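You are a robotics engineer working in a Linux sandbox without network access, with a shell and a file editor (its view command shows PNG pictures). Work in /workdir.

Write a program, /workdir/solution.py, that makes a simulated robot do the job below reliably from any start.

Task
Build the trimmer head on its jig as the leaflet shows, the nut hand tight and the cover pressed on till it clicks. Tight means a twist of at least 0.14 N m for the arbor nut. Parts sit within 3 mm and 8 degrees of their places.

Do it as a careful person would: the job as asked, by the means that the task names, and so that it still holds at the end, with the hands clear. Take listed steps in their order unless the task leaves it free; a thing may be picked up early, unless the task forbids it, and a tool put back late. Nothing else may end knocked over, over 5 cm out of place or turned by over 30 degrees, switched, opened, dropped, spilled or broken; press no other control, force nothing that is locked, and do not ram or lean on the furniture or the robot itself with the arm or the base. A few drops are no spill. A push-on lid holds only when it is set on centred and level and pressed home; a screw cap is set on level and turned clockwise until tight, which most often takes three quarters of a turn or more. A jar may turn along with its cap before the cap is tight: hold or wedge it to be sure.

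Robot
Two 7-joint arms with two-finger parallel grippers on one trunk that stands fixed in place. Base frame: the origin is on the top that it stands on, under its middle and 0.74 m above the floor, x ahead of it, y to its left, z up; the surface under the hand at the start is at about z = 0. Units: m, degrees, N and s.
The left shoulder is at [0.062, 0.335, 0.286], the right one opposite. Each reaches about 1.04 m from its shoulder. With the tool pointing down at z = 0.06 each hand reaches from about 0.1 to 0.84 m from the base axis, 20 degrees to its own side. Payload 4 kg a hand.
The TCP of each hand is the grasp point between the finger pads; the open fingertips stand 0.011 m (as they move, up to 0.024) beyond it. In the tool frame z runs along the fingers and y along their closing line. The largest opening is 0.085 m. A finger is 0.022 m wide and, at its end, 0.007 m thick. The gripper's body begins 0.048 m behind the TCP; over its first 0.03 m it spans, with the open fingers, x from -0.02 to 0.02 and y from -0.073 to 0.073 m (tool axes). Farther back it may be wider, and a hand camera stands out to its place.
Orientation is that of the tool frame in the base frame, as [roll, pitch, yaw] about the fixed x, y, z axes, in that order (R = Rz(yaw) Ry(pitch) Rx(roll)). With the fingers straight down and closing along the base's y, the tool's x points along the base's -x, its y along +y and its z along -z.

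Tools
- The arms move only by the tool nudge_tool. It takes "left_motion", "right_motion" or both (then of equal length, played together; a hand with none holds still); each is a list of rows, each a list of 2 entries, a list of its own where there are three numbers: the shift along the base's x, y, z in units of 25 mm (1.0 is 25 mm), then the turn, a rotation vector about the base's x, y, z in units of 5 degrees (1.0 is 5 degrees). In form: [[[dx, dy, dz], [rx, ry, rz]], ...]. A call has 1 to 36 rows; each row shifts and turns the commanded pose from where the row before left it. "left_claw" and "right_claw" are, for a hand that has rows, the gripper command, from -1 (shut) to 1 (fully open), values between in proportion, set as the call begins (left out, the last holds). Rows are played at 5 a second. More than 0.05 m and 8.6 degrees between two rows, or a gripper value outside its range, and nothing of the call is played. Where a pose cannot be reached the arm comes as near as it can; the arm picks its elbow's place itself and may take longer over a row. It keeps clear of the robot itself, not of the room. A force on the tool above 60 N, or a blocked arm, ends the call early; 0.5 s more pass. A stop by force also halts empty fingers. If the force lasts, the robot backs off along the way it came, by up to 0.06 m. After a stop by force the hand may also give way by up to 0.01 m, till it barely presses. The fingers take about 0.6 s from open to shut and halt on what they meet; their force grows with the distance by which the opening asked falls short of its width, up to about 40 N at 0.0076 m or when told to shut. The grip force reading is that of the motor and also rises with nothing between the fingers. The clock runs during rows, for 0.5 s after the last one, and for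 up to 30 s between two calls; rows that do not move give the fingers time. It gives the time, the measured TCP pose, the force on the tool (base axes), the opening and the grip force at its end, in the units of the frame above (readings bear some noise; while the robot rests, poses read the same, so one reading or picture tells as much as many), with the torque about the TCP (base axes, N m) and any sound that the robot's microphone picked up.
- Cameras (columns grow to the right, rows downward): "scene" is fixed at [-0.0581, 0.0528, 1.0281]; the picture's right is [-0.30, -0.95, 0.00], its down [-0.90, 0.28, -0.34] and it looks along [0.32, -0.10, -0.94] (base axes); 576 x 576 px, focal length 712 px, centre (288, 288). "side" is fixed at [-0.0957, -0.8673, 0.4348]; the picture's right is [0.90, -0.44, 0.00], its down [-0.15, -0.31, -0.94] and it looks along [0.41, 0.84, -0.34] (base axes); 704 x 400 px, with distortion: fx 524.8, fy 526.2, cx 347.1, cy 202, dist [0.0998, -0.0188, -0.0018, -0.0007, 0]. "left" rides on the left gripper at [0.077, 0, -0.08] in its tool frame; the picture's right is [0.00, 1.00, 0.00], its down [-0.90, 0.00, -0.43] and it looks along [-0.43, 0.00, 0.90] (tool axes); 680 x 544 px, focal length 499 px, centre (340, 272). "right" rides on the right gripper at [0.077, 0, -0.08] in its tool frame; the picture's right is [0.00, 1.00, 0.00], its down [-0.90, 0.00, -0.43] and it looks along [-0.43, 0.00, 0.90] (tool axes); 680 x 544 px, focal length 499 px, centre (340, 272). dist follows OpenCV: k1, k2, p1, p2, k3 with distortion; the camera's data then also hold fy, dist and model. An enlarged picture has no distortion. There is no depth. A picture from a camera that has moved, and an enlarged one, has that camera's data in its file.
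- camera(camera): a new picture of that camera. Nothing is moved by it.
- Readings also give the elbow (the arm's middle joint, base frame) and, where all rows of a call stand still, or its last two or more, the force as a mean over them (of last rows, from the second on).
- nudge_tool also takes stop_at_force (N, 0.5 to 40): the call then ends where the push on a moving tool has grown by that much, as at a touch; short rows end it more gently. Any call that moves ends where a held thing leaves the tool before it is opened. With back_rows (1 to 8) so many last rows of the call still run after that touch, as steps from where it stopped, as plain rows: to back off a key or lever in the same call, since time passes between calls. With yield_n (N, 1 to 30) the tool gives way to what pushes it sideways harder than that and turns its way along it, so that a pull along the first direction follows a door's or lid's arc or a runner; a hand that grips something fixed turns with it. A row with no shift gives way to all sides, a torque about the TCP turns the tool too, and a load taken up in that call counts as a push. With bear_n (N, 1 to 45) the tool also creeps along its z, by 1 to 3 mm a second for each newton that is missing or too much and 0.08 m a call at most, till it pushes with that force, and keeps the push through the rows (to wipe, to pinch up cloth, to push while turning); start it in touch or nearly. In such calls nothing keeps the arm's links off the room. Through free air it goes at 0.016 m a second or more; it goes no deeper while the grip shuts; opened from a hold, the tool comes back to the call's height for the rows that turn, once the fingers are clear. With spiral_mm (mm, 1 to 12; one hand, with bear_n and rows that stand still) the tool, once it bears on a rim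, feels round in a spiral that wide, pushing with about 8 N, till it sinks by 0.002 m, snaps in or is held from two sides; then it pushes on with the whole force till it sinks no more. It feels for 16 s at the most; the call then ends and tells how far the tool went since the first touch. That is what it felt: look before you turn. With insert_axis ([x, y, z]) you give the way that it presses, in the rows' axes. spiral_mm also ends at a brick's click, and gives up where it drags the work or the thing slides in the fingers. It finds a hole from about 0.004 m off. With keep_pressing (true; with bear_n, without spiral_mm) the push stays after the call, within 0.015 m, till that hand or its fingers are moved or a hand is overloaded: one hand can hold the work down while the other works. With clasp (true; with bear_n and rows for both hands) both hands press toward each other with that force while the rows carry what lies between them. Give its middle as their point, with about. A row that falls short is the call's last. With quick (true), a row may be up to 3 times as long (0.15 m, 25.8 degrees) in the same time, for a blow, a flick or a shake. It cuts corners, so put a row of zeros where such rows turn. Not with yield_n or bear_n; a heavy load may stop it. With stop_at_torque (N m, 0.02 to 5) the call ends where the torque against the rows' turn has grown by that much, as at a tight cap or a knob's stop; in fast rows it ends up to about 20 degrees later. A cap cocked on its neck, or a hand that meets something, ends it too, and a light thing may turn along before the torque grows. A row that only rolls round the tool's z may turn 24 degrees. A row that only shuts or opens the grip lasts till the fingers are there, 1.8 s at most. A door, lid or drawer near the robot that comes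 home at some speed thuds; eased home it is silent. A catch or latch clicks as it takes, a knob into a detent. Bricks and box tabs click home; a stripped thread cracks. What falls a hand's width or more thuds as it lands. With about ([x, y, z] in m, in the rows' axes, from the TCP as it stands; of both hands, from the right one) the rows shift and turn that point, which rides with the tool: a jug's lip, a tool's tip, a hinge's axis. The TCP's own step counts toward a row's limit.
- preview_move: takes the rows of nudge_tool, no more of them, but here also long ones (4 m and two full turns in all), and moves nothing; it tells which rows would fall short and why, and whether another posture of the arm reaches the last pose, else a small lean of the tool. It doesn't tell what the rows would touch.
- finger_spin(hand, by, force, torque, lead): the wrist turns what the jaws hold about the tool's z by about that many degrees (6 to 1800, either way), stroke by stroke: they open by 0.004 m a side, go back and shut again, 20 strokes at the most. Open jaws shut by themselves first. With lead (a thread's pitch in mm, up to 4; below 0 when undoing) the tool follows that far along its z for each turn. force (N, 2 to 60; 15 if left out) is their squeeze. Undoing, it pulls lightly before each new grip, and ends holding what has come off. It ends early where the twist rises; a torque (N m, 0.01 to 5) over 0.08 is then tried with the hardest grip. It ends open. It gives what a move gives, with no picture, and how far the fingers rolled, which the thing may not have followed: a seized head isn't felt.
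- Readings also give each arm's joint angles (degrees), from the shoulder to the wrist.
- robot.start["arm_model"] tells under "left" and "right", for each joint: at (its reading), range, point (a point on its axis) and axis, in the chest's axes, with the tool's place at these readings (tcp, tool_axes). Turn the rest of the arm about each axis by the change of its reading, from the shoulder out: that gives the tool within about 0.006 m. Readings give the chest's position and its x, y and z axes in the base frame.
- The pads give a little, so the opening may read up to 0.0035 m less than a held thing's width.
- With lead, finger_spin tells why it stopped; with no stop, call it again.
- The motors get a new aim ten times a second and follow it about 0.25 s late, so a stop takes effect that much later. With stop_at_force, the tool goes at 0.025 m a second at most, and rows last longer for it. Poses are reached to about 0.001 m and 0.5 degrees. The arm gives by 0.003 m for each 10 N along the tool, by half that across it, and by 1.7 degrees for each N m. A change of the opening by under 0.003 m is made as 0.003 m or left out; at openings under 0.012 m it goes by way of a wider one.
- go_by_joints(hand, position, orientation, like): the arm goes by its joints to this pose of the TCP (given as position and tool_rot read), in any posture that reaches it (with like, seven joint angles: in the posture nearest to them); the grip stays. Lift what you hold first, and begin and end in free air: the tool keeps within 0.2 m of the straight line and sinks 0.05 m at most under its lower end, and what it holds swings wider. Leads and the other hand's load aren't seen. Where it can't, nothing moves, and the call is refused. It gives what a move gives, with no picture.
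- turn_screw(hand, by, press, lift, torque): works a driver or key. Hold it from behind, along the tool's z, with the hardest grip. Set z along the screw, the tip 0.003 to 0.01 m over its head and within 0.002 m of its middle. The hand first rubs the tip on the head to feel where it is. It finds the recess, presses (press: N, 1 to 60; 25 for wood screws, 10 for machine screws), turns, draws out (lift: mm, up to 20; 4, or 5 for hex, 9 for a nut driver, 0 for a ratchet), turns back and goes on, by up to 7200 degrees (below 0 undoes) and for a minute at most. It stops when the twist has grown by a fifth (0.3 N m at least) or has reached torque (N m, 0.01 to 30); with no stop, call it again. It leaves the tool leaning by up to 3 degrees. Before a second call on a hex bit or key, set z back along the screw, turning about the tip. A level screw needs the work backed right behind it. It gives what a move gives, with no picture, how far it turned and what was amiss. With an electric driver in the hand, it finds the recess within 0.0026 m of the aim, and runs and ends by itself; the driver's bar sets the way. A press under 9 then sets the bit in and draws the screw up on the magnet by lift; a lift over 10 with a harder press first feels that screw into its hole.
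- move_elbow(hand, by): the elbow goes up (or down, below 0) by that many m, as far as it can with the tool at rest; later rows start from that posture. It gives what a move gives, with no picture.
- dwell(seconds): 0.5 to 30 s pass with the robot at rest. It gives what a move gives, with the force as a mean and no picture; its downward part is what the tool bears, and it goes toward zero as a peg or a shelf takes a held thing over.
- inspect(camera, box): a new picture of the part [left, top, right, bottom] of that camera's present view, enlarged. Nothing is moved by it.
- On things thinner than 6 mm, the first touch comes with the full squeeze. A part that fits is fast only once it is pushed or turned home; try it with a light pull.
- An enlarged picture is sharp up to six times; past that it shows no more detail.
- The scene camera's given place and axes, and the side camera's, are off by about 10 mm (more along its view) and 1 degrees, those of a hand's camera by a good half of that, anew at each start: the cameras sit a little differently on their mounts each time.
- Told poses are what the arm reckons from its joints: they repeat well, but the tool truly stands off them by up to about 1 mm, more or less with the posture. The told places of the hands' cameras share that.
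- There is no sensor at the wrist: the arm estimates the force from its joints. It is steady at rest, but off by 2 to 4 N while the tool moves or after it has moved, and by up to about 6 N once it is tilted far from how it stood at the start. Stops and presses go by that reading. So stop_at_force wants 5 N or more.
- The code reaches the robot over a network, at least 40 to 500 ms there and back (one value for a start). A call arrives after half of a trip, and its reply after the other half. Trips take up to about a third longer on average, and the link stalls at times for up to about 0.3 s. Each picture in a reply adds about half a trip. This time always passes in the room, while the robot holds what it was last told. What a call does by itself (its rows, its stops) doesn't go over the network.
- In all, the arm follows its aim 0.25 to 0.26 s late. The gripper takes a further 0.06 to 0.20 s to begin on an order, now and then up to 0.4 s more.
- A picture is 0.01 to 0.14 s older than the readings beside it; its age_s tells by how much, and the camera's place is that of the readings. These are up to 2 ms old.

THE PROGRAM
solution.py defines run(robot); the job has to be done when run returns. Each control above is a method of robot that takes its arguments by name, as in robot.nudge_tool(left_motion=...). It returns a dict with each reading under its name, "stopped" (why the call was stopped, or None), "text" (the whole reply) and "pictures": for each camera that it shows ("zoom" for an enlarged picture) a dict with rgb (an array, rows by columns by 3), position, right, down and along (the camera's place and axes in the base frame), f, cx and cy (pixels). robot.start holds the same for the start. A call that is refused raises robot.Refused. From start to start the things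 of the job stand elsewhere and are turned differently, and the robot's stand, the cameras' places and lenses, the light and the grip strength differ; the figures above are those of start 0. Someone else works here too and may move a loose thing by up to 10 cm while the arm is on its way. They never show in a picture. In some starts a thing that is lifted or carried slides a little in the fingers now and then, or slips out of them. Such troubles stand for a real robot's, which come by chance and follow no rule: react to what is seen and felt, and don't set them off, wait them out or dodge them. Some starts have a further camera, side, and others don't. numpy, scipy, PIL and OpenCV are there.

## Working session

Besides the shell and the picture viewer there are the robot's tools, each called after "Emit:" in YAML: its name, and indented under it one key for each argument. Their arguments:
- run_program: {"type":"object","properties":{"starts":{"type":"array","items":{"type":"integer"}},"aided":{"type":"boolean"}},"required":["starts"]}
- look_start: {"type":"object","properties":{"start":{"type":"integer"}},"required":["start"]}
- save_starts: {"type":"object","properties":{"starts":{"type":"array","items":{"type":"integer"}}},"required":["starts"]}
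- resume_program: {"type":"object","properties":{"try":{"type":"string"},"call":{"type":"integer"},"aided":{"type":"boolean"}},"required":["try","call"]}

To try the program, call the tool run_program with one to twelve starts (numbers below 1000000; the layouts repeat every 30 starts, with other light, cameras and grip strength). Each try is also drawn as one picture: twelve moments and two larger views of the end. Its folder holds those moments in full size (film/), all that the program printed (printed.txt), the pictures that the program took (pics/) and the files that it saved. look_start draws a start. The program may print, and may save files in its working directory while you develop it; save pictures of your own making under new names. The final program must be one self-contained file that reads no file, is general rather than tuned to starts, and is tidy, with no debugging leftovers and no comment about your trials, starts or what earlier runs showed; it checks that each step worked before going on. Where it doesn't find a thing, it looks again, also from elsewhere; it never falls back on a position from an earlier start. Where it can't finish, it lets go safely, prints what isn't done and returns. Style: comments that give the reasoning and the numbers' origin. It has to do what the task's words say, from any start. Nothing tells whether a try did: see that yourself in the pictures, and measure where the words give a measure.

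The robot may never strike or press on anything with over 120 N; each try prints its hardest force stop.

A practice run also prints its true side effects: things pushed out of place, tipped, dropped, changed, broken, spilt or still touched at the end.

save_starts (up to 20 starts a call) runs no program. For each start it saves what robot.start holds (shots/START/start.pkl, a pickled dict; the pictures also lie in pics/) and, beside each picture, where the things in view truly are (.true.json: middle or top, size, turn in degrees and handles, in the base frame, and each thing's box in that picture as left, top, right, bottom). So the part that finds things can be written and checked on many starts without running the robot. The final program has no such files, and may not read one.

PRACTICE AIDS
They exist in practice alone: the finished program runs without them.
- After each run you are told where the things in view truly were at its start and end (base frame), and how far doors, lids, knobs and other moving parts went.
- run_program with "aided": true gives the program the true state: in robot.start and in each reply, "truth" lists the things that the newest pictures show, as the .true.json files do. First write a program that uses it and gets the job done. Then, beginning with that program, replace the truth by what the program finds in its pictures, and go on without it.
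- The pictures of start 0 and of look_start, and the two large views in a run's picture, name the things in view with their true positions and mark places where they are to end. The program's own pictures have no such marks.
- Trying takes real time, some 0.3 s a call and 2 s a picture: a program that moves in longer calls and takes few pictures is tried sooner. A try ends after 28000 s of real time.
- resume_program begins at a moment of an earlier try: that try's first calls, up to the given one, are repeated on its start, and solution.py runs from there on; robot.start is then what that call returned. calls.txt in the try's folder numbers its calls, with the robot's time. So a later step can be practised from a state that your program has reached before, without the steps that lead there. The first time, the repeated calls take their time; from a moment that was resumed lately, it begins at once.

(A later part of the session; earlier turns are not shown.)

```bash
cd /workdir && ls && wc -l src/*.py && cat build.sh drop.sh invert.sh && cat src/00_head.py src/10_geometry.py src/20_shapes.py
```

```text
__pycache__
build.sh
dev
drop.sh
invert.sh
pics
runs
shots
solution.py
src
src_v1
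src_v2
src_v3
start0
truth30.json
    23 src/00_head.py
    77 src/10_geometry.py
   246 src/20_shapes.py
   219 src/30_vision.py
   238 src/35_parts.py
   317 src/40_find.py
   227 src/50_arm.py
   215 src/60_plan.py
   550 src/70_job.py
  2112 total
#!/bin/sh
cd /workdir; if [ "$1" = final ]; then cat src/*.py > solution.py; else cat src/*.py dev/debug.py $1 > solution.py; fi; python3 -m py_compile solution.py
#!/bin/sh
cd /workdir; sed "s/DROPKINDS/'$*'.split()/" dev/drop.py > /tmp/drop.py; ./build.sh /tmp/drop.py
#!/bin/sh
cd /workdir; sed "s/INVERT/'$*'.split()/" dev/invert.py > /tmp/invert.py; ./build.sh /tmp/invert.py
"""Build the trimmer head on its jig: housing, nut, two eyelets, spring, spool, knob, cover.

The scene camera finds the jig and the parts by colour and outline. Each hand camera is
then calibrated on the jig and measures each part three times: where it lies, how it sits
in the fingers, and how it sits in the head. Parts are lowered by touch, searched in where
they catch, and pressed home. A part that can't be gripped the way it is fitted (too far,
hemmed in, fallen over) is first stood upright on a free spot.
"""

import copy
import itertools
from contextlib import suppress
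from dataclasses import dataclass, field, replace
from functools import cached_property, partial
from typing import Callable, Sequence

import cv2
import numpy as np
from numpy.linalg import inv, norm
from scipy.optimize import least_squares
from scipy.spatial.transform import Rotation


# ---------------------------------------------------------------------------
# Geometry. Lengths are in mm and angles in degrees throughout; a pose is a
# 4 x 4 matrix.
# ---------------------------------------------------------------------------

def frame(origin=(0, 0, 0), axes=None):
    pose = np.eye(4)
    pose[:3, 3] = origin
    if axes is not None:
        pose[:3, :3] = axes
    return pose


def turn(vector):
    return Rotation.from_rotvec(vector, degrees=True).as_matrix()


def turn_between(a, b):
    """The rotation vector, in the outer axes, that turns pose a into pose b."""
    return Rotation.from_matrix(b[:3, :3] @ a[:3, :3].T).as_rotvec(degrees=True)


def upright(x, y, z=0.0, yaw=0.0):
    return frame((x, y, z), turn([0, 0, yaw]))


def apply(pose, points):
    return np.asarray(points, float) @ pose[:3, :3].T + pose[:3, 3]


def shifted(pose, by):
    return frame(pose[:3, 3] + by, pose[:3, :3])


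def raised(pose, by):
    return shifted(pose, [0, 0, by])


def varied(pose, change, pivot=(0, 0, 0)):
    """The pose shifted by change[:3] and turned by change[3:] about its own point pivot."""
    axes = turn(change[3:]) @ pose[:3, :3]
    return frame(apply(pose, pivot) + change[:3] - axes @ np.asarray(pivot, float), axes)


def yaw_of(pose):
    return np.degrees(np.arctan2(pose[1, 0], pose[0, 0]))


def tilt_of(pose):
    return np.degrees(np.arccos(np.clip(pose[2, 2], -1, 1)))


def bearing(vector):
    return np.degrees(np.arctan2(vector[1], vector[0]))


def toward(angle):
    return np.array([np.cos(np.radians(angle)), np.sin(np.radians(angle)), 0.0])


def wrap(angle, period=360.0):
    return (angle + period / 2) % period - period / 2


def beyond(value, low, high):
    return np.maximum(np.maximum(low - value, value - high), 0)


def unit(vectors):
    return vectors / np.maximum(norm(vectors, axis=-1, keepdims=True), 1e-9)


def apart(a, b):
    """Distance of two poses as seen from above."""
    return norm(a[:2, 3] - b[:2, 3])


# ---------------------------------------------------------------------------
# Shapes. The sizes are triangulated from hand camera pictures of the parts.
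# Each frame has its origin in the middle of the foot and z up, and lies as
# the jig's frame once the part is fitted: the label at -x, the slots at +-y.
# ---------------------------------------------------------------------------

SIDES = (1, -1)
SKIN = 0.1      # solids are this much thinner than their edges, so as not to hide them


def line(a, b, count):
    a, b = np.array(a, float), np.array(b, float)
    share = (np.arange(count)[:, None] + 0.5) / count
    return a + share * (b - a), np.tile(unit(b - a), (count, 1))


def arc(radius, z, count, start=0.0, end=360.0):
    angle = np.radians(start + (np.arange(count) + 0.5) / count * (end - start))
    cos, sin, zero = np.cos(angle), np.sin(angle), np.zeros(count)
    return (np.column_stack([radius * cos, radius * sin, zero + z]),
            np.column_stack([-sin, cos, zero]))


def loop(corners, count):
    return [line(a, b, count) for a, b in zip(corners, np.roll(corners, -1, 0))]


def rectangle(x0, x1, half_width, z):
    return [(x0, -half_width, z), (x1, -half_width, z), (x1, half_width, z), (x0, half_width, z)]


class Shape:
    """Edges to look for, and a solid(x, y, z, r) that tells which of them are hidden.

    contour(eye) adds the outlines of smooth surfaces, which depend on the viewpoint;
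    slack is how closely (mm) the edges follow the real ones.
    """

    def __init__(self, radius, height, edges, solid, contour=None, slack=0.2):
        self.radius, self.height, self.slack = radius, height, slack
        self.edges, self.solid, self.contour = edges, solid, contour
        self.middle = np.array([0, 0, height / 2])

    @cached_property
    def hull(self):
        """Points all round the outside, about 3 mm apart."""
        edges = list(self.edges)
        for side in [(0, 0, 1), *map(toward, range(0, 180, 15))] if self.contour else ():
            edges += self.contour(1000 * np.array(side))
        points = np.vstack([points for points, _ in edges])
        return points[np.unique(np.round(points / 3), axis=0, return_index=True)[1]]

    def hides(self, points, eye):
        rays = unit(eye - points)
        size = np.hypot(self.radius, self.height / 2)
        first = np.maximum(np.sum((self.middle - points) * rays, axis=1) - size, 0.6)
        steps = first[:, None] + np.arange(0, 2 * size, np.clip(size / 40, 0.6, 1.5))
        x, y, z = (points.T[..., None] + rays.T[..., None] * steps).astype(np.float32)
        return self.solid(x, y, z, np.sqrt(x * x + y * y)).any(1)

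    def edges_from(self, eye):
        edges = self.edges + (self.contour(eye) if self.contour else [])
        points, tangents = (np.vstack(column) for column in zip(*edges))
        shown = ~self.hides(points, eye)
        return points[shown], tangents[shown]


def between(value, low, high):
    return (value > low + SKIN) & (value < high - SKIN)


def turned_contour(profile):
    """Outline of a turned surface given by rows of radius, z and the normal's elevation."""
    r, z, elevation = np.array(profile, float).T
    nr, nz = np.cos(np.radians(elevation)), np.sin(np.radians(elevation))

    def contour(eye):
        cos = (nr * r + nz * (z - eye[2])) / (nr * max(np.hypot(*eye[:2]), 1e-3))
        grazed = np.abs(cos) < 1
        edges = []
        for side in SIDES:
            angle = np.arctan2(eye[1], eye[0]) + side * np.arccos(np.clip(cos, -1, 1))
            points = np.column_stack([r * np.cos(angle), r * np.sin(angle), z])[grazed]
            normals = np.column_stack([nr * np.cos(angle), nr * np.sin(angle), nz])[grazed]
            spaced = np.unique(np.round(points / 2.5), axis=0, return_index=True)[1]
            edges.append((points[spaced], unit(np.cross(normals, eye - points))[spaced]))
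        return edges
    return contour


PLATE = rectangle(-65, 65, 65, 10)
LABEL = rectangle(-61.7, -44.5, 37.15, 10.4)


def jig_shape():
    edges = loop(PLATE, 20) + loop(LABEL, 12)
    edges += [arc(16, 45, 60), arc(4, 67, 24), arc(19, 13, 24)]     # post, stud's tip, collar
    edges += [line((-4, side * y, z), (4, side * y, z), 6)
              for side in SIDES for y, z in ((6, 53), (7, 45))]     # the key's flats

    def solid(x, y, z, r):
        return ((r < 16 - SKIN) & between(z, 0, 45) | (r < 5) & between(z, 0, 66)
                | (r < 9) & between(y, -7, 7) & between(z, 0, 50))
    return Shape(20, 67, edges, solid, turned_contour([(16, z, 0) for z in range(20, 42, 3)]))


def housing_shape():
    edges = [arc(13.9, 8, 30), arc(13.9, 4, 20)]                    # hub
    for radius, flat in ((51.8, 49.5), (48.15, 46.5)):              # the wall, outside and inside
        half = np.degrees(np.arcsin(flat / radius))
        end = np.sqrt(radius ** 2 - flat ** 2)
        edges += [arc(radius, 36, 40, middle - half, middle + half) for middle in (0, 180)]
        for side, y in itertools.product(SIDES, (flat, -flat)):     # flats and slots
            edges += [line((side * 7, y, 36), (side * end, y, 36), 3),
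                      line((side * 7, y, 36), (side * 7, y, 20), 5),
                      line((0, y, 20), (side * 7, y, 20), 3)]
    edges += [line((a * 7, b * 46.5, 36), (a * 7, b * 49.5, 36), 4) for a in SIDES for b in SIDES]
    for side, middle in zip(SIDES, (0, 180)):                       # foot and keyed hole
        edges += [arc(51.8, 0, 24, middle - 70, middle + 70),
                  line((-14, side * 49.5, 0), (14, side * 49.5, 0), 6)]
        for z in (0, 8):
            edges += [arc(10, z, 8, middle - 45, middle + 45),
                      line((-5, side * 7.5, z), (5, side * 7.5, z), 6)]

    def solid(x, y, z, r):
        wall = ((r > 48.15 + SKIN) | (abs(y) > 46.5 + SKIN)) & ((abs(x) > 7.1) | (z < 19.9))
        return ((r < 51.8 - SKIN) & between(y, -49.5, 49.5) & between(z, 0, 36)
                & (wall | (r < 13.9 - SKIN) & (z < 8 - SKIN) | (z < 4 - SKIN)))
    return Shape(52, 36, edges, solid)


def nut_shape():
    corners = np.array([9.5 / np.cos(np.pi / 6) * toward(a) for a in range(0, 360, 60)])
    top = corners + [0, 0, 16]
    edges = loop(top, 8) + loop(corners, 5) + [arc(5.5, 16, 30), arc(5.5, 0, 16)]
    edges += [line(a, b, 6) for a, b in zip(corners, top)]

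    def solid(x, y, z, r):
        across = np.maximum(abs(y), abs(y) / 2 + abs(x) * np.cos(np.pi / 6))
        return (across < 9.5 - SKIN / 2) & (r > 5.5 + SKIN) & between(z, 0, 16)
    return Shape(11, 16, edges, solid)


def eyelet_shape():
    """Two flanges of 18 x 16 x 1.55 on a core 13.3 wide; the rims are slightly rounded."""
    edges = []
    for a in SIDES:
        for z in (0.15, 15.85):
            edges += [line((-9, a * y, z), (9, a * y, z), 10) for y in (2, 3.55)]
            edges += [line((a * 6.65, -2, z), (a * 6.65, 2, z), 5)]
            edges += [line((a * 9, b * 2.2, z), (a * 9, b * 3.35, z), 3) for b in SIDES]
        edges += [line((a * 9, b * y, 0), (a * 9, b * y, 16), 9) for b in SIDES for y in (2, 3.55)]
        points, tangents = arc(2.6, a * 3.55, 12)
        edges.append((points[:, [0, 2, 1]] + [0, 0, 8], tangents[:, [0, 2, 1]]))

    def solid(x, y, z, _):
        return (between(x, -9, 9) & (abs(y) < 3.52) & between(z, 0.15, 15.85)
                & (between(x, -6.65, 6.65) | (abs(y) > 2.03)))
    return Shape(9.7, 16, edges, solid)


def spring_shape():
    """4.5 right-handed turns of 2.7 mm wire, of which 0.8 at each end lie nearly flat."""
    turns, heights = (0, 0.8, 3.7, 4.5), (1.35, 2.4, 21.6, 22.65)
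    wire, _ = arc(15.75, 0, 81, 0, 4.5 * 360)
    wire[:, 2] = np.interp((np.arange(81) + 0.5) / 18, turns, heights)
    tangents = unit(np.gradient(wire, axis=0))

    def contour(eye):
        aside = 1.35 * unit(np.cross(tangents, eye - wire))
        return [(wire + side * aside, tangents) for side in SIDES]

    def solid(x, y, z, r):
        inside = between(r, 14.4, 17.1) & between(z, 0, 24)
        phase = np.arctan2(y[inside], x[inside]) / (2 * np.pi)
        nearest = phase + np.round(np.interp(z[inside], heights, turns) - phase)
        above = z[inside] - np.interp(nearest, turns, heights, np.inf, np.inf)
        inside[inside] = np.hypot(r[inside] - 15.75, above) < 1.35 - 2 * SKIN
        return inside
    return Shape(17, 24, [], solid, contour, slack=0.3)


def spool_shape():
    edges = [arc(41.1, 22.7, 72), arc(41.1, 19.3, 36), arc(41.1, 3.6, 24), arc(41.1, 0.4, 60),
             arc(12, 22.7, 20), arc(12, 33.9, 30), arc(19.2, 0.4, 36)]  # flanges, boss and recess

    def solid(x, y, z, r):
        return (r < 41.1 - SKIN) & between(z, 0.4, 22.7) | (r < 12 - SKIN) & between(z, 1, 33.9)
    return Shape(41.2, 35, edges, solid, slack=0.35)


def knob_shape():
    corner, centre = 5.9, 19.8      # the crown's rounding and the height of its centre
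    profile = [(21.8 - corner + corner * np.cos(np.radians(a)),
                centre + corner * np.sin(np.radians(a)), a) for a in np.arange(0, 75, 0.1)]
    profile += [(21.8, z, 0) for z in range(5, 19, 3)]

    def solid(x, y, z, r):
        crown = np.hypot(np.maximum(r - 21.8 + corner, 0), np.maximum(z - centre, 0))
        return (r < 27 - SKIN) & between(z, 0.2, 2.9) | (crown < corner - 0.3) & (z > 1)
    return Shape(27, 28, [arc(27, 2.9, 60), arc(27, 0.2, 40), arc(21.8, 2.9, 30)], solid,
                 turned_contour(profile), slack=0.35)


def cover_shape():
    edges = [arc(55.6, 7.8, 90), arc(55.6, 0.4, 60), arc(53.2, 0.4, 50),    # skirt
             arc(25.8, 19.2, 50), arc(23, 19.2, 50), arc(23, 6, 30)]        # collar

    def solid(x, y, z, r):
        return (between(r, 23, 55.6) & between(z, 6, 7.8) | between(r, 53.2, 55.6)
                & between(z, 0.4, 7) | between(r, 23, 25.8) & between(z, 6, 19.2))
    return Shape(55.6, 19.2, edges, solid, slack=0.35)


LEAFLET_SLOPE = 60.0


def on_leaflet(across, up):
    """A point of the leaflet, an A3 board that leans back from its lower edge along +x."""
    cos, sin, _ = toward(LEAFLET_SLOPE)
    return up * cos, across, 4 + up * sin


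LEAFLET_CORNERS = [on_leaflet(-210, 0), on_leaflet(210, 0),
                   on_leaflet(210, 300), on_leaflet(-210, 300)]
LEAFLET = Shape(1, 0, loop(LEAFLET_CORNERS, 50), lambda x, y, z, r: r < 0, slack=2.5)
JIG = jig_shape()


def finger_tip(opening):
    """How far the fingertips stand beyond the TCP. They swing on 57 mm links, which
    gives the stated 11 mm when open and 24 mm when shut."""
    return np.sqrt(57.15 ** 2 - (opening / 2 - 5.5) ** 2) - 32.8


def fingers_shape(opening):
    """The fingers in the tool's frame, as something that hides edges."""
    tip = finger_tip(opening)

    def solid(x, y, z, _):
        out, back = abs(y) - opening / 2, tip - z
        pads = (abs(x) < 11.7) & (back > -0.7) & (out > -0.2) & (out < 8.5 + back / 3)
        return pads | (abs(x) < 19) & (back > 43) & (out > 2)
    return Shape(opening / 2 + 70, 0, [], solid)
```

```bash
cd /workdir && cat src/30_vision.py src/35_parts.py
```

```text
# ---------------------------------------------------------------------------
# Measuring: the edges of a shape are laid on the edges in a picture.
# ---------------------------------------------------------------------------

EDGE = 0.012    # least slope of log brightness per pixel that counts as an edge
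BLANKS = 40     # about a third of a small shape's edge points in sight


class View:
    """A picture and the pose of its camera (x right, y down, z along the view).

    correction leads from the camera as told to the real one; inspect(box) takes an
    enlarged picture, for as long as the camera stays where it is.
    """

    def __init__(self, picture, correction=np.eye(4), inspect=None):
        self.correction, self.inspect = correction, inspect
        self.rgb = np.asarray(picture["rgb"])
        self.f = float(picture["f"])
        # The told centre counts from the picture's corner, arrays from a pixel's middle.
        self.centre = np.array([picture["cx"], picture["cy"]], float) - 0.5
        axes = np.column_stack([picture[key] for key in ("right", "down", "along")])
        self.told = frame(1000 * np.asarray(picture["position"], float),
                          Rotation.from_matrix(axes).as_matrix())
        self.pose = self.told @ correction
        self.screens = []       # (shape, pose) of things that may hide what is measured
        self._slopes, self._kept = {}, np.ones((*self.rgb.shape[:2], 1), np.uint8)

    def project(self, points, pose=None):
        local = apply(inv(self.pose if pose is None else pose), points)
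        return self.centre + self.f * local[..., :2] / np.maximum(local[..., 2:], 1.0)

    def on_level(self, pixels, z):
        """Where the rays through these pixels meet the level z."""
        flat = (np.asarray(pixels, float) - self.centre) / self.f
        rays = flat @ self.pose[:3, :2].T + self.pose[:3, 2]
        return self.pose[:3, 3] + rays * (z - self.pose[2, 3]) / np.minimum(rays[..., 2:], -1e-3)

    def pixels_per_mm(self, point):
        return self.f / max(apply(inv(self.pose), point)[2], 1.0)

    def contains(self, pixels, margin=3):
        size = np.array(self.rgb.shape[1::-1])
        return np.all((pixels >= margin) & (pixels <= size - 1 - margin), axis=-1)

    def closer(self, point, half):
        """A new, enlarged view of +-half mm around a point; past six times there is no gain."""
        size = np.array(self.rgb.shape[1::-1])
        extent = size * np.clip(2 * half * self.pixels_per_mm(point) / size.min(), 1 / 6, 1)
        corner = np.clip(self.project(point) - extent / 2, 0, size - extent)
        box = [int(round(value)) for value in (*corner, *(corner + extent))]
        view = View(self.inspect(box=box)["pictures"]["zoom"], self.correction)
        view.screens = list(self.screens)
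        return view

    def within(self, pose):
        """The same view, with all poses counted from another frame."""
        view = copy.copy(self)
        view.pose = inv(pose) @ self.pose
        view.screens = [(shape, inv(pose) @ place) for shape, place in self.screens]
        return view

    def unscreened(self, points):
        shown = np.ones(len(points), bool)
        for screen, place in self.screens:
            back = inv(place)
            shown[shown] = ~screen.hides(apply(back, points[shown]), apply(back, self.pose[:3, 3]))
        return shown

    def shows(self, points):
        return self.contains(self.project(points)) & self.unscreened(points)

    def without_known_edges(self):
        """The same view with the edges of the screens struck out."""
        view = copy.copy(self)
        view._slopes, view._kept = {}, self._kept.copy()
        for shape, pose in self.screens[1:]:
            _, pixels, normals = self.outline(shape, pose)
            scale = self.pixels_per_mm(pose[:3, 3])
            along = 3 * scale * normals[:, ::-1] * [1, -1]      # points are up to 6 mm apart
            strokes = np.stack([pixels - along, pixels + along], 1).astype(np.int32)
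            cv2.polylines(view._kept, list(strokes), False, 0, round(3 * scale))
        return view

    def slopes(self, blur):
        """Products of the colour gradients. Logarithms make an edge on the black
        housing count like one on the white spool, in any light."""
        if blur not in self._slopes:
            image = cv2.GaussianBlur(np.log(self.rgb.astype(np.float32) + 25), (0, 0), blur)
            gx, gy = (cv2.Sobel(image, cv2.CV_32F, *order, scale=blur / 8)
                      for order in ((1, 0), (0, 1)))
            self._slopes[blur] = self._kept * np.dstack([(gx * gx - gy * gy).mean(2),
                                                         2 * (gx * gy).mean(2)])
        return self._slopes[blur]

    @cached_property
    def least_edge(self):
        """For each pixel, the strength that stands out of the grain, which is coarse in the dark:
        one and a half times the median around it, and between one and three times EDGE."""
        percent = np.clip(150 * np.sqrt(norm(self.slopes(1.0), axis=2)) / EDGE, 100, 300)
        return cv2.medianBlur((percent / 2).astype(np.uint8), 41) * EDGE / 50

    def strength(self, pixels, normals, blur):
        """Edge strength at pixels (n, m, 2) for edges that run across normals (n, 2)."""
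        slopes = cv2.remap(self.slopes(blur), pixels.astype(np.float32), None, cv2.INTER_LINEAR)
        nx, ny = normals.astype(np.float32).T[:, :, None]
        return np.sqrt(np.maximum(slopes[..., 0] * (nx * nx - ny * ny)
                                  + slopes[..., 1] * 2 * nx * ny, 0))

    def outline(self, shape, pose, margin=3):
        """The shape's edge points in sight: in its own frame, as pixels, and their normals."""
        points, tangents = shape.edges_from(apply(inv(pose), self.pose[:3, 3]))
        world = apply(pose, points)
        pixels = self.project(world)
        along = self.project(apply(pose, points + 0.1 * tangents)) - pixels
        keep = self.contains(pixels, margin)
        keep &= norm(along, axis=1) > 0.02 * self.pixels_per_mm(pose[:3, 3])    # not end-on
        keep[keep] = self.unscreened(world[keep])
        return points[keep], pixels[keep], unit(along[keep][:, ::-1] * [1, -1])

    def match(self, shape, pose, reach):
        """For each edge point the best picture edge within reach pixels across it.
        Gives the points, their normals, the edges' pixels and their distance (inf: none)."""
        points, pixels, normals = self.outline(shape, pose)
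        if not len(points):
            return points, normals, pixels, np.zeros(0)
        steps = np.arange(-np.ceil(reach) - 1, np.ceil(reach) + 1.1, 0.5)
        power = self.strength(pixels[:, None] + steps[:, None] * normals[:, None], normals, 1.0)
        before, here, after = power[:, :-4], power[:, 2:-2], power[:, 4:]
        column, row = pixels.astype(int).T
        peak = ((here >= power[:, 1:-3]) & (here >= power[:, 3:-1])
                & (here > self.least_edge[row, column, None]))
        merit = peak * here / (here + 2 * EDGE) * np.exp(-(steps[2:-2] / reach) ** 2)
        best = np.arange(len(points)), merit.argmax(1)
        bend = np.maximum(2 * here[best] - before[best] - after[best], 1e-6)
        offset = steps[2:-2][best[1]] + np.clip((after[best] - before[best]) / bend / 2, -0.6, 0.6)
        return (points, normals, pixels + offset[:, None] * normals,
                np.where(merit[best] > 0, np.abs(offset), np.inf))

    def support(self, shape, pose):
        """The share of the shape's edges in sight that the picture bears out."""
        slack = max(1.0, shape.slack * self.pixels_per_mm(pose[:3, 3]))
        distance = self.match(shape, pose, 1.5 * slack)[3]
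        return np.sum(distance < slack) / max(len(distance), 40)

    def merit(self, shape, pose):
        """How strong the edges right under the outline are; it ranks fits to one picture.
        A few points fit anywhere, so BLANKS more are counted as if they had no edge."""
        _, pixels, normals = self.outline(shape, pose)
        power = self.strength(pixels[:, None], normals, 1.5) if len(pixels) else np.zeros(1)
        return np.sum(power / (power + 4 * EDGE)) / (len(power) + BLANKS)


def adjust(arrange, spread, reach):
    """Robust least squares over edge distances.

    arrange(x) lists (view, camera pose, shape, shape's pose) for the unknowns x, whose
    expected sizes are spread (0 holds one fixed). Edges are first sought within reach mm.
    """
    spread = np.asarray(spread, float)
    free = np.flatnonzero(spread)
    x = np.zeros(len(spread))
    for share in (1, 1, 0.6, 0.6, 0.35, 0.2, 0.1, 0.1):
        pairs = []
        for view, camera, shape, pose in arrange(x):
            view.pose = camera
            window = max(2.0, max(reach * share, shape.slack) * view.pixels_per_mm(pose[:3, 3]))
            points, normals, targets, distance = view.match(shape, pose, window)
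            found = np.isfinite(distance)
            pairs.append((points[found], normals[found] / window, targets[found]))

        def misses(values):
            return np.concatenate([
                np.sum((view.project(apply(pose, points), camera) - targets) * normals, axis=1)
                for (view, camera, _, pose), (points, normals, targets)
                in zip(arrange(values), pairs)])

        miss = misses(x)
        slope = np.column_stack([(misses(x + 1e-3 * np.eye(len(x))[i]) - miss) / 1e-3
                                 for i in free])
        step = np.zeros(len(free))
        for scale in (1.0, 0.5, 0.3, 0.3):
            weighted = slope.T / (1 + ((miss + slope @ step) / scale) ** 2) ** 2
            step = -np.linalg.solve(weighted @ slope + np.diag(spread[free] ** -2),
                                    weighted @ miss + x[free] / spread[free] ** 2)
        x[free] += step
    return x


def refine(views, shape, pose, spread, reach):
    """The pose that fits the views best near this one, and its support."""
    x = adjust(lambda x: [(view, view.pose, shape, varied(pose, x, shape.middle))
                          for view in views], spread, reach)
    pose = varied(pose, x, shape.middle)
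    return pose, np.mean([view.support(shape, pose) for view in views])


def sweep(view, shape, poses, span, step, axes=((1, 0, 0), (0, 1, 0)), keep=3):
    """Slide each of the poses over a grid of +-span mm along two axes; gives the best few."""
    line = np.arange(-round(span / step), round(span / step) + 1) * step
    grid = np.stack(np.meshgrid(line, line), -1).reshape(-1, 2).astype(np.float32)
    axes = np.asarray(axes, float)
    blur = max(1.0, round(1.2 * step * view.pixels_per_mm(poses[0][:3, 3])) / 2)
    found = []
    for pose in poses:
        points, pixels, normals = view.outline(shape, pose, margin=-200)
        if len(points) < 20:
            continue
        world = apply(pose, points)
        drift = np.stack([view.project(world + axis) - pixels for axis in axes], 1)
        power = view.strength(pixels[:, None].astype(np.float32)
                              + grid @ drift.astype(np.float32), normals, blur)
        score = (power / (power + 3 * EDGE)).sum(0).reshape(len(line), -1) / (len(power) + BLANKS)
        peaks = np.flatnonzero(score >= cv2.dilate(score, np.ones((5, 5))))
        for i in peaks[np.argsort(-score.flat[peaks])[:keep]]:
            found.append((score.flat[i], shifted(pose, grid[i] @ axes)))
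    return [pose for _, pose in sorted(found, key=lambda item: -item[0])[:keep]]


# ---------------------------------------------------------------------------
# Bulk: the room that things take up, as functions that give a point's distance.
# ---------------------------------------------------------------------------

def drum(outer, low, high, inner=0.0):
    return lambda x, y, z: np.sqrt(beyond(np.sqrt(x * x + y * y), inner, outer) ** 2
                                   + beyond(z, low, high) ** 2)


def block(x0, x1, half_width, low, high):
    return lambda x, y, z: np.sqrt(beyond(x, x0, x1) ** 2 + beyond(y, -half_width, half_width) ** 2
                                   + beyond(z, low, high) ** 2)


def leaflet_bulk(x, y, z):
    """The board and its stand, 10 mm larger all round as the scene camera places it."""
    cos, sin, _ = toward(LEAFLET_SLOPE)
    return block(-10, 200, 220, -10, 315)(x * sin - z * cos, y, x * cos + z * sin)


def clearance(things, centres, radii):
    """The least gap between balls (centres: ..., n, 3) and things, given as (bulk, pose)."""
    least = np.full(centres.shape[:-2], np.inf)
    for bulk, pose in things:
        local = np.moveaxis(apply(inv(pose), centres), -1, 0).astype(np.float32, order="C")
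        for distance in bulk:
            least = np.minimum(least, np.min(distance(*local) - radii, axis=-1))
    return least


def hand_balls(opening, width):
    """Balls that fill the hand (tool frame) while it closes from opening to width.
    The pads' corners are balls of no size; the sizes behind them are read off pictures."""
    y, tip = opening / 2, finger_tip(width)
    finger = [(x, y + out, tip - up, 0)
              for x in (4, 11) for out in (0, 7.5) for up in (0, 9, 18, 28, 37)]
    finger += [(7.5, y + out, tip - up, 0) for out, up in ((12, 8), (14, 20), (16, 29), (19, 37))]
    finger += [(12, y + 9, tip - 45, 8), (6, y + 24, tip - 51, 9),
               (4, y / 2 + 42, -52, 13), (10, y / 2 + 11, -52, 11), (4, 58, -72, 15)]
    body = [(0, 18, -92, 34),                               # palm
            (-42, 12, -92, 22), (-42, 12, -116, 22),        # the block on its back
            (62, 25, -148, 38)]                             # the housing above the camera
    balls = [(a * x, b * y, z, r) for x, y, z, r in finger for a in SIDES for b in SIDES]
    balls += [(x, b * y, z, r) for x, y, z, r in body for b in SIDES]
    balls += [(82, 0, -90, 30), (0, 0, -120, 46)]           # camera, coupling
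    balls += [(0, 0, z, 55) for z in (-165, -215, -265, -310)]
    balls = np.array(balls, float)
    return balls[:, :3], balls[:, 3]


TABLE = ([lambda x, y, z: z], frame())
JIG_BULK = [block(-65, 65, 65, 0, 10), drum(19, 0, 45), drum(10, 0, 53), drum(5, 0, 67)]
BOLTS = rectangle(-54, 54, 54, 12)
BOLT_BULK = [drum(6, -3, 3)]
LEAFLET_BULK = [leaflet_bulk]
TRUNK_BULK = [block(-130, 70, 45, 0, 110), block(-200, 30, 30, 0, 1000)]
ARM_BASE_BULK = [drum(50, 0, 330)]


# ---------------------------------------------------------------------------
# The parts.
# ---------------------------------------------------------------------------

@dataclass
class Grip:
    """A pair of faces to take a part by. They span the heights low to high and +-breadth."""
    width: float
    headings: Sequence      # of the tool's x, in the part's frame
    low: float
    high: float
    breadth: float = 0.0
    offset: float = 0.0     # of their middle from the part's axis, along the closing line
    least: float = 5.0      # so much of their height the pads must cover
    fits: bool = True       # the fingers aren't in the way when the part goes in
    give: float = 0.0       # so much narrower the part may get by turning between the pads
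    place: np.ndarray = field(default_factory=frame)    # the frame that all this is told in

    def explains(self, opening):
        """The opening may read 3.5 mm off the width of what is held."""
        return -3.5 - self.give < opening - self.width < 3.5


def end_to_end(length, half_width, half_depth):
    """The grip on the two ends of a part that lies on its side."""
    return Grip(length, range(0, 360, 180), -half_depth, half_depth, half_width,
                least=0.6 * half_depth, fits=False,
                place=frame((0, 0, length / 2), turn([90, 0, 0])))


@dataclass(eq=False)
class Kind:
    name: str
    shape: Shape
    bulk: list
    colour: Callable        # of lightness, redness and yellowness, as given by tints()
    grips: list
    seats: list             # (y, z) of its foot in the jig's frame
    entry: float            # so far above the seat it first meets the head
    base: str               # what centres it
    period: float = 0.0     # it looks the same after this turn; 0: after any
    keyed: bool = False     # it goes in only turned as the jig, or half a turn from that
    snug: float = 0.0       # the last stretch of its way in takes force
    press: float = 12.0     # N that it is pushed home with at the least
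    two_ended: bool = False     # it is the same upside down
    flanks: range = range(0)    # the bearings of the sides that it can lie on
    flank_tilt: float = 90.0    # its tilt when it does

    @cached_property
    def rests(self):
        """The axes in which it stays put on a table, and how many quarter turns each is from
        standing upright. One grasp is good for one such turn."""
        lying = [turn(self.flank_tilt * toward(flank + 90)) for flank in self.flanks]
        return (np.array([np.eye(3), *lying, turn([180, 0, 0])]),
                np.array([0] + [1] * len(lying) + [0 if self.two_ended else 2]))

    @property
    def proof(self):
        """The support that shows it is there: clutter may bear out nearly half of a small
        shape's edges by chance, but under a third of a large one's."""
        return np.interp(self.shape.radius, (10, 25), (0.5, 0.35))


@dataclass(eq=False)
class Part:
    kind: Kind
    pose: np.ndarray


def middle_of(part):
    return apply(part.pose, part.kind.shape.middle)


def pinches(part):
    """Grips across a part from any side, on whatever corners it turns that way. They serve
    to bring it out of a nook in which its faces can't be reached."""
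    place = inv(part.pose) @ frame(middle_of(part))
    hull = apply(inv(place), part.kind.shape.hull)
    widths = [2 * np.abs(hull @ toward(heading + 90)).max() for heading in ALL_ROUND]
    return [Grip(width, [heading], hull[:, 2].min(), hull[:, 2].max(), breadth=4, least=2,
                 fits=False, give=width - min(widths), place=place)
            for heading, width in zip(ALL_ROUND, widths)]


def on_its_foot(pose):
    """Upright on the table, as far as a camera can tell."""
    return tilt_of(pose) < 4 and abs(pose[2, 3]) < 3


def flipped(kind, pose):
    return pose @ frame(2 * kind.shape.middle, turn([180, 0, 0]))


def turned_like(kind, pose, other):
    """Of the turns about its axis in which a part is gripped alike, the one nearest another's."""
    yaw = yaw_of(inv(other) @ pose)
    return pose @ upright(0, 0, 0, (wrap(yaw, kind.period) if kind.period else 0) - yaw)


def placed(kind, pose):
    """A part in a pose, the upper of two like ends taken as its top."""
    if kind.two_ended and tilt_of(pose) > 90:
        pose = flipped(kind, pose)
    return Part(kind, upright(*pose[:2, 3], 0, yaw_of(pose)) if on_its_foot(pose) else pose)


def steel(light, red, yellow):
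    """Grey, and busy with highlights and shadows, which the table's stains aren't."""
    contrast = cv2.morphologyEx(light, cv2.MORPH_GRADIENT, np.ones((5, 5)))
    grey = (red > -0.26) & (red < 0.1) & (yellow > -0.4) & (yellow < 0.08)
    return grey * np.clip(2 * contrast - 0.2, 0, 1)


def brass(_, red, yellow):
    return (red > -0.1) * (red < 0.5) * np.clip(4 * (yellow - np.maximum(red, 0.1)), 0, 1)


def black(light, red, yellow):
    return (light < -0.35) & (yellow < -0.12) & (abs(red + 0.12) < 0.13)


def white(light, _, yellow):
    return (light > 0) & (yellow > -0.24) & (yellow < -0.06)


def orange(_, red, yellow):
    return (red > 0.5) & (yellow > 0.1)


def purple(_, red, yellow):
    return (red > 0.05) & (yellow < -0.33)


def blue(_, red, yellow):
    return (red < -0.25) & (yellow < -0.3)


def housing_flats(x, y, z):
    return block(46.5, 49.5, 13, 0, 36)(abs(y), x, z)


ALL_ROUND = range(0, 360, 15)
OFF_THE_SLOTS = [side + angle for side in (90, 270) for angle in range(-45, 46, 15)]

# The seats stack up from the post's top at 45: the housing's floor is 4 thick, its hub 8,
# its slots begin at 20 and its rim is at 36; the spool rides on the spring 4.7 above the floor.
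HOUSING = Kind("housing", housing_shape(),
               [drum(52, 0, 36, 48.1), housing_flats, drum(52, 0, 4, 9), drum(14, 0, 8, 9)],
               black, [Grip(5, OFF_THE_SLOTS, 18, 36, breadth=6, offset=49.4),
                       Grip(43, (90, 270), 0, 6, offset=30.3, least=4, fits=False)],    # hole to wall
               [(0, 45)], entry=22, base="jig", period=180, keyed=True, flanks=ALL_ROUND)
NUT = Kind("nut", nut_shape(), [drum(11, 0, 16)], steel,
           [Grip(19, range(0, 360, 60), 4, 16, breadth=5, least=4),
            Grip(21.9, range(30, 360, 60), 0, 16, fits=False), end_to_end(16, 9, 9)],
           [(0, 53)], entry=14, base="jig", period=60, two_ended=True, flanks=range(30, 360, 60))
EYELET = Kind("eyelet", eyelet_shape(), [block(-9, 9, 3.55, 0, 16)], brass,
              [Grip(7.1, range(0, 360, 180), 5, 16, breadth=8, least=3),
               Grip(18, range(90, 360, 180), 0, 16, breadth=3.3, least=2, fits=False),
               end_to_end(16, 9, 3.5)],
              [(47.8, 65), (-47.8, 65)], entry=16, base="housing", period=180, keyed=True,
              two_ended=True, flanks=range(0, 360, 90))
SPRING = Kind("spring", spring_shape(), [drum(17.2, 0, 24)], steel,
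              [Grip(34.4, ALL_ROUND, 7, 24), end_to_end(24, 10, 16)],
              [(0, 49)], entry=20, base="housing", two_ended=True, flanks=ALL_ROUND)
SPOOL = Kind("spool", spool_shape(), [drum(41.2, 0, 23), drum(12, 0, 35)], white,
             [Grip(24, ALL_ROUND, 24.5, 34), Grip(82.2, ALL_ROUND, 0, 23, least=15, fits=False)],
             [(0, 53.7)], entry=28, base="housing", flanks=ALL_ROUND)
KNOB = Kind("knob", knob_shape(), [drum(27, 0, 3), drum(22, 0, 28)], orange,
            [Grip(44, ALL_ROUND, 5, 20), Grip(54, ALL_ROUND, 0, 3, least=2.9, fits=False)],
            [(0, 76.7)], entry=13, base="spool", snug=8, press=25,
            flanks=ALL_ROUND, flank_tilt=106)       # on its flange and its crown
COVER = Kind("cover", cover_shape(),
             [drum(55.6, 0, 8, 53), drum(55.6, 5.5, 8, 23), drum(26, 5.5, 19.2, 23)], purple,
             [Grip(51.8, ALL_ROUND, 9.5, 19),
              Grip(35.4, ALL_ROUND, 0, 12, offset=37.9, least=10, fits=False)],   # hole to skirt
             [(0, 76)], entry=25, base="housing", snug=3)
STEPS = [HOUSING, NUT, EYELET, EYELET, SPRING, SPOOL, KNOB, COVER]      # the leaflet's order
```

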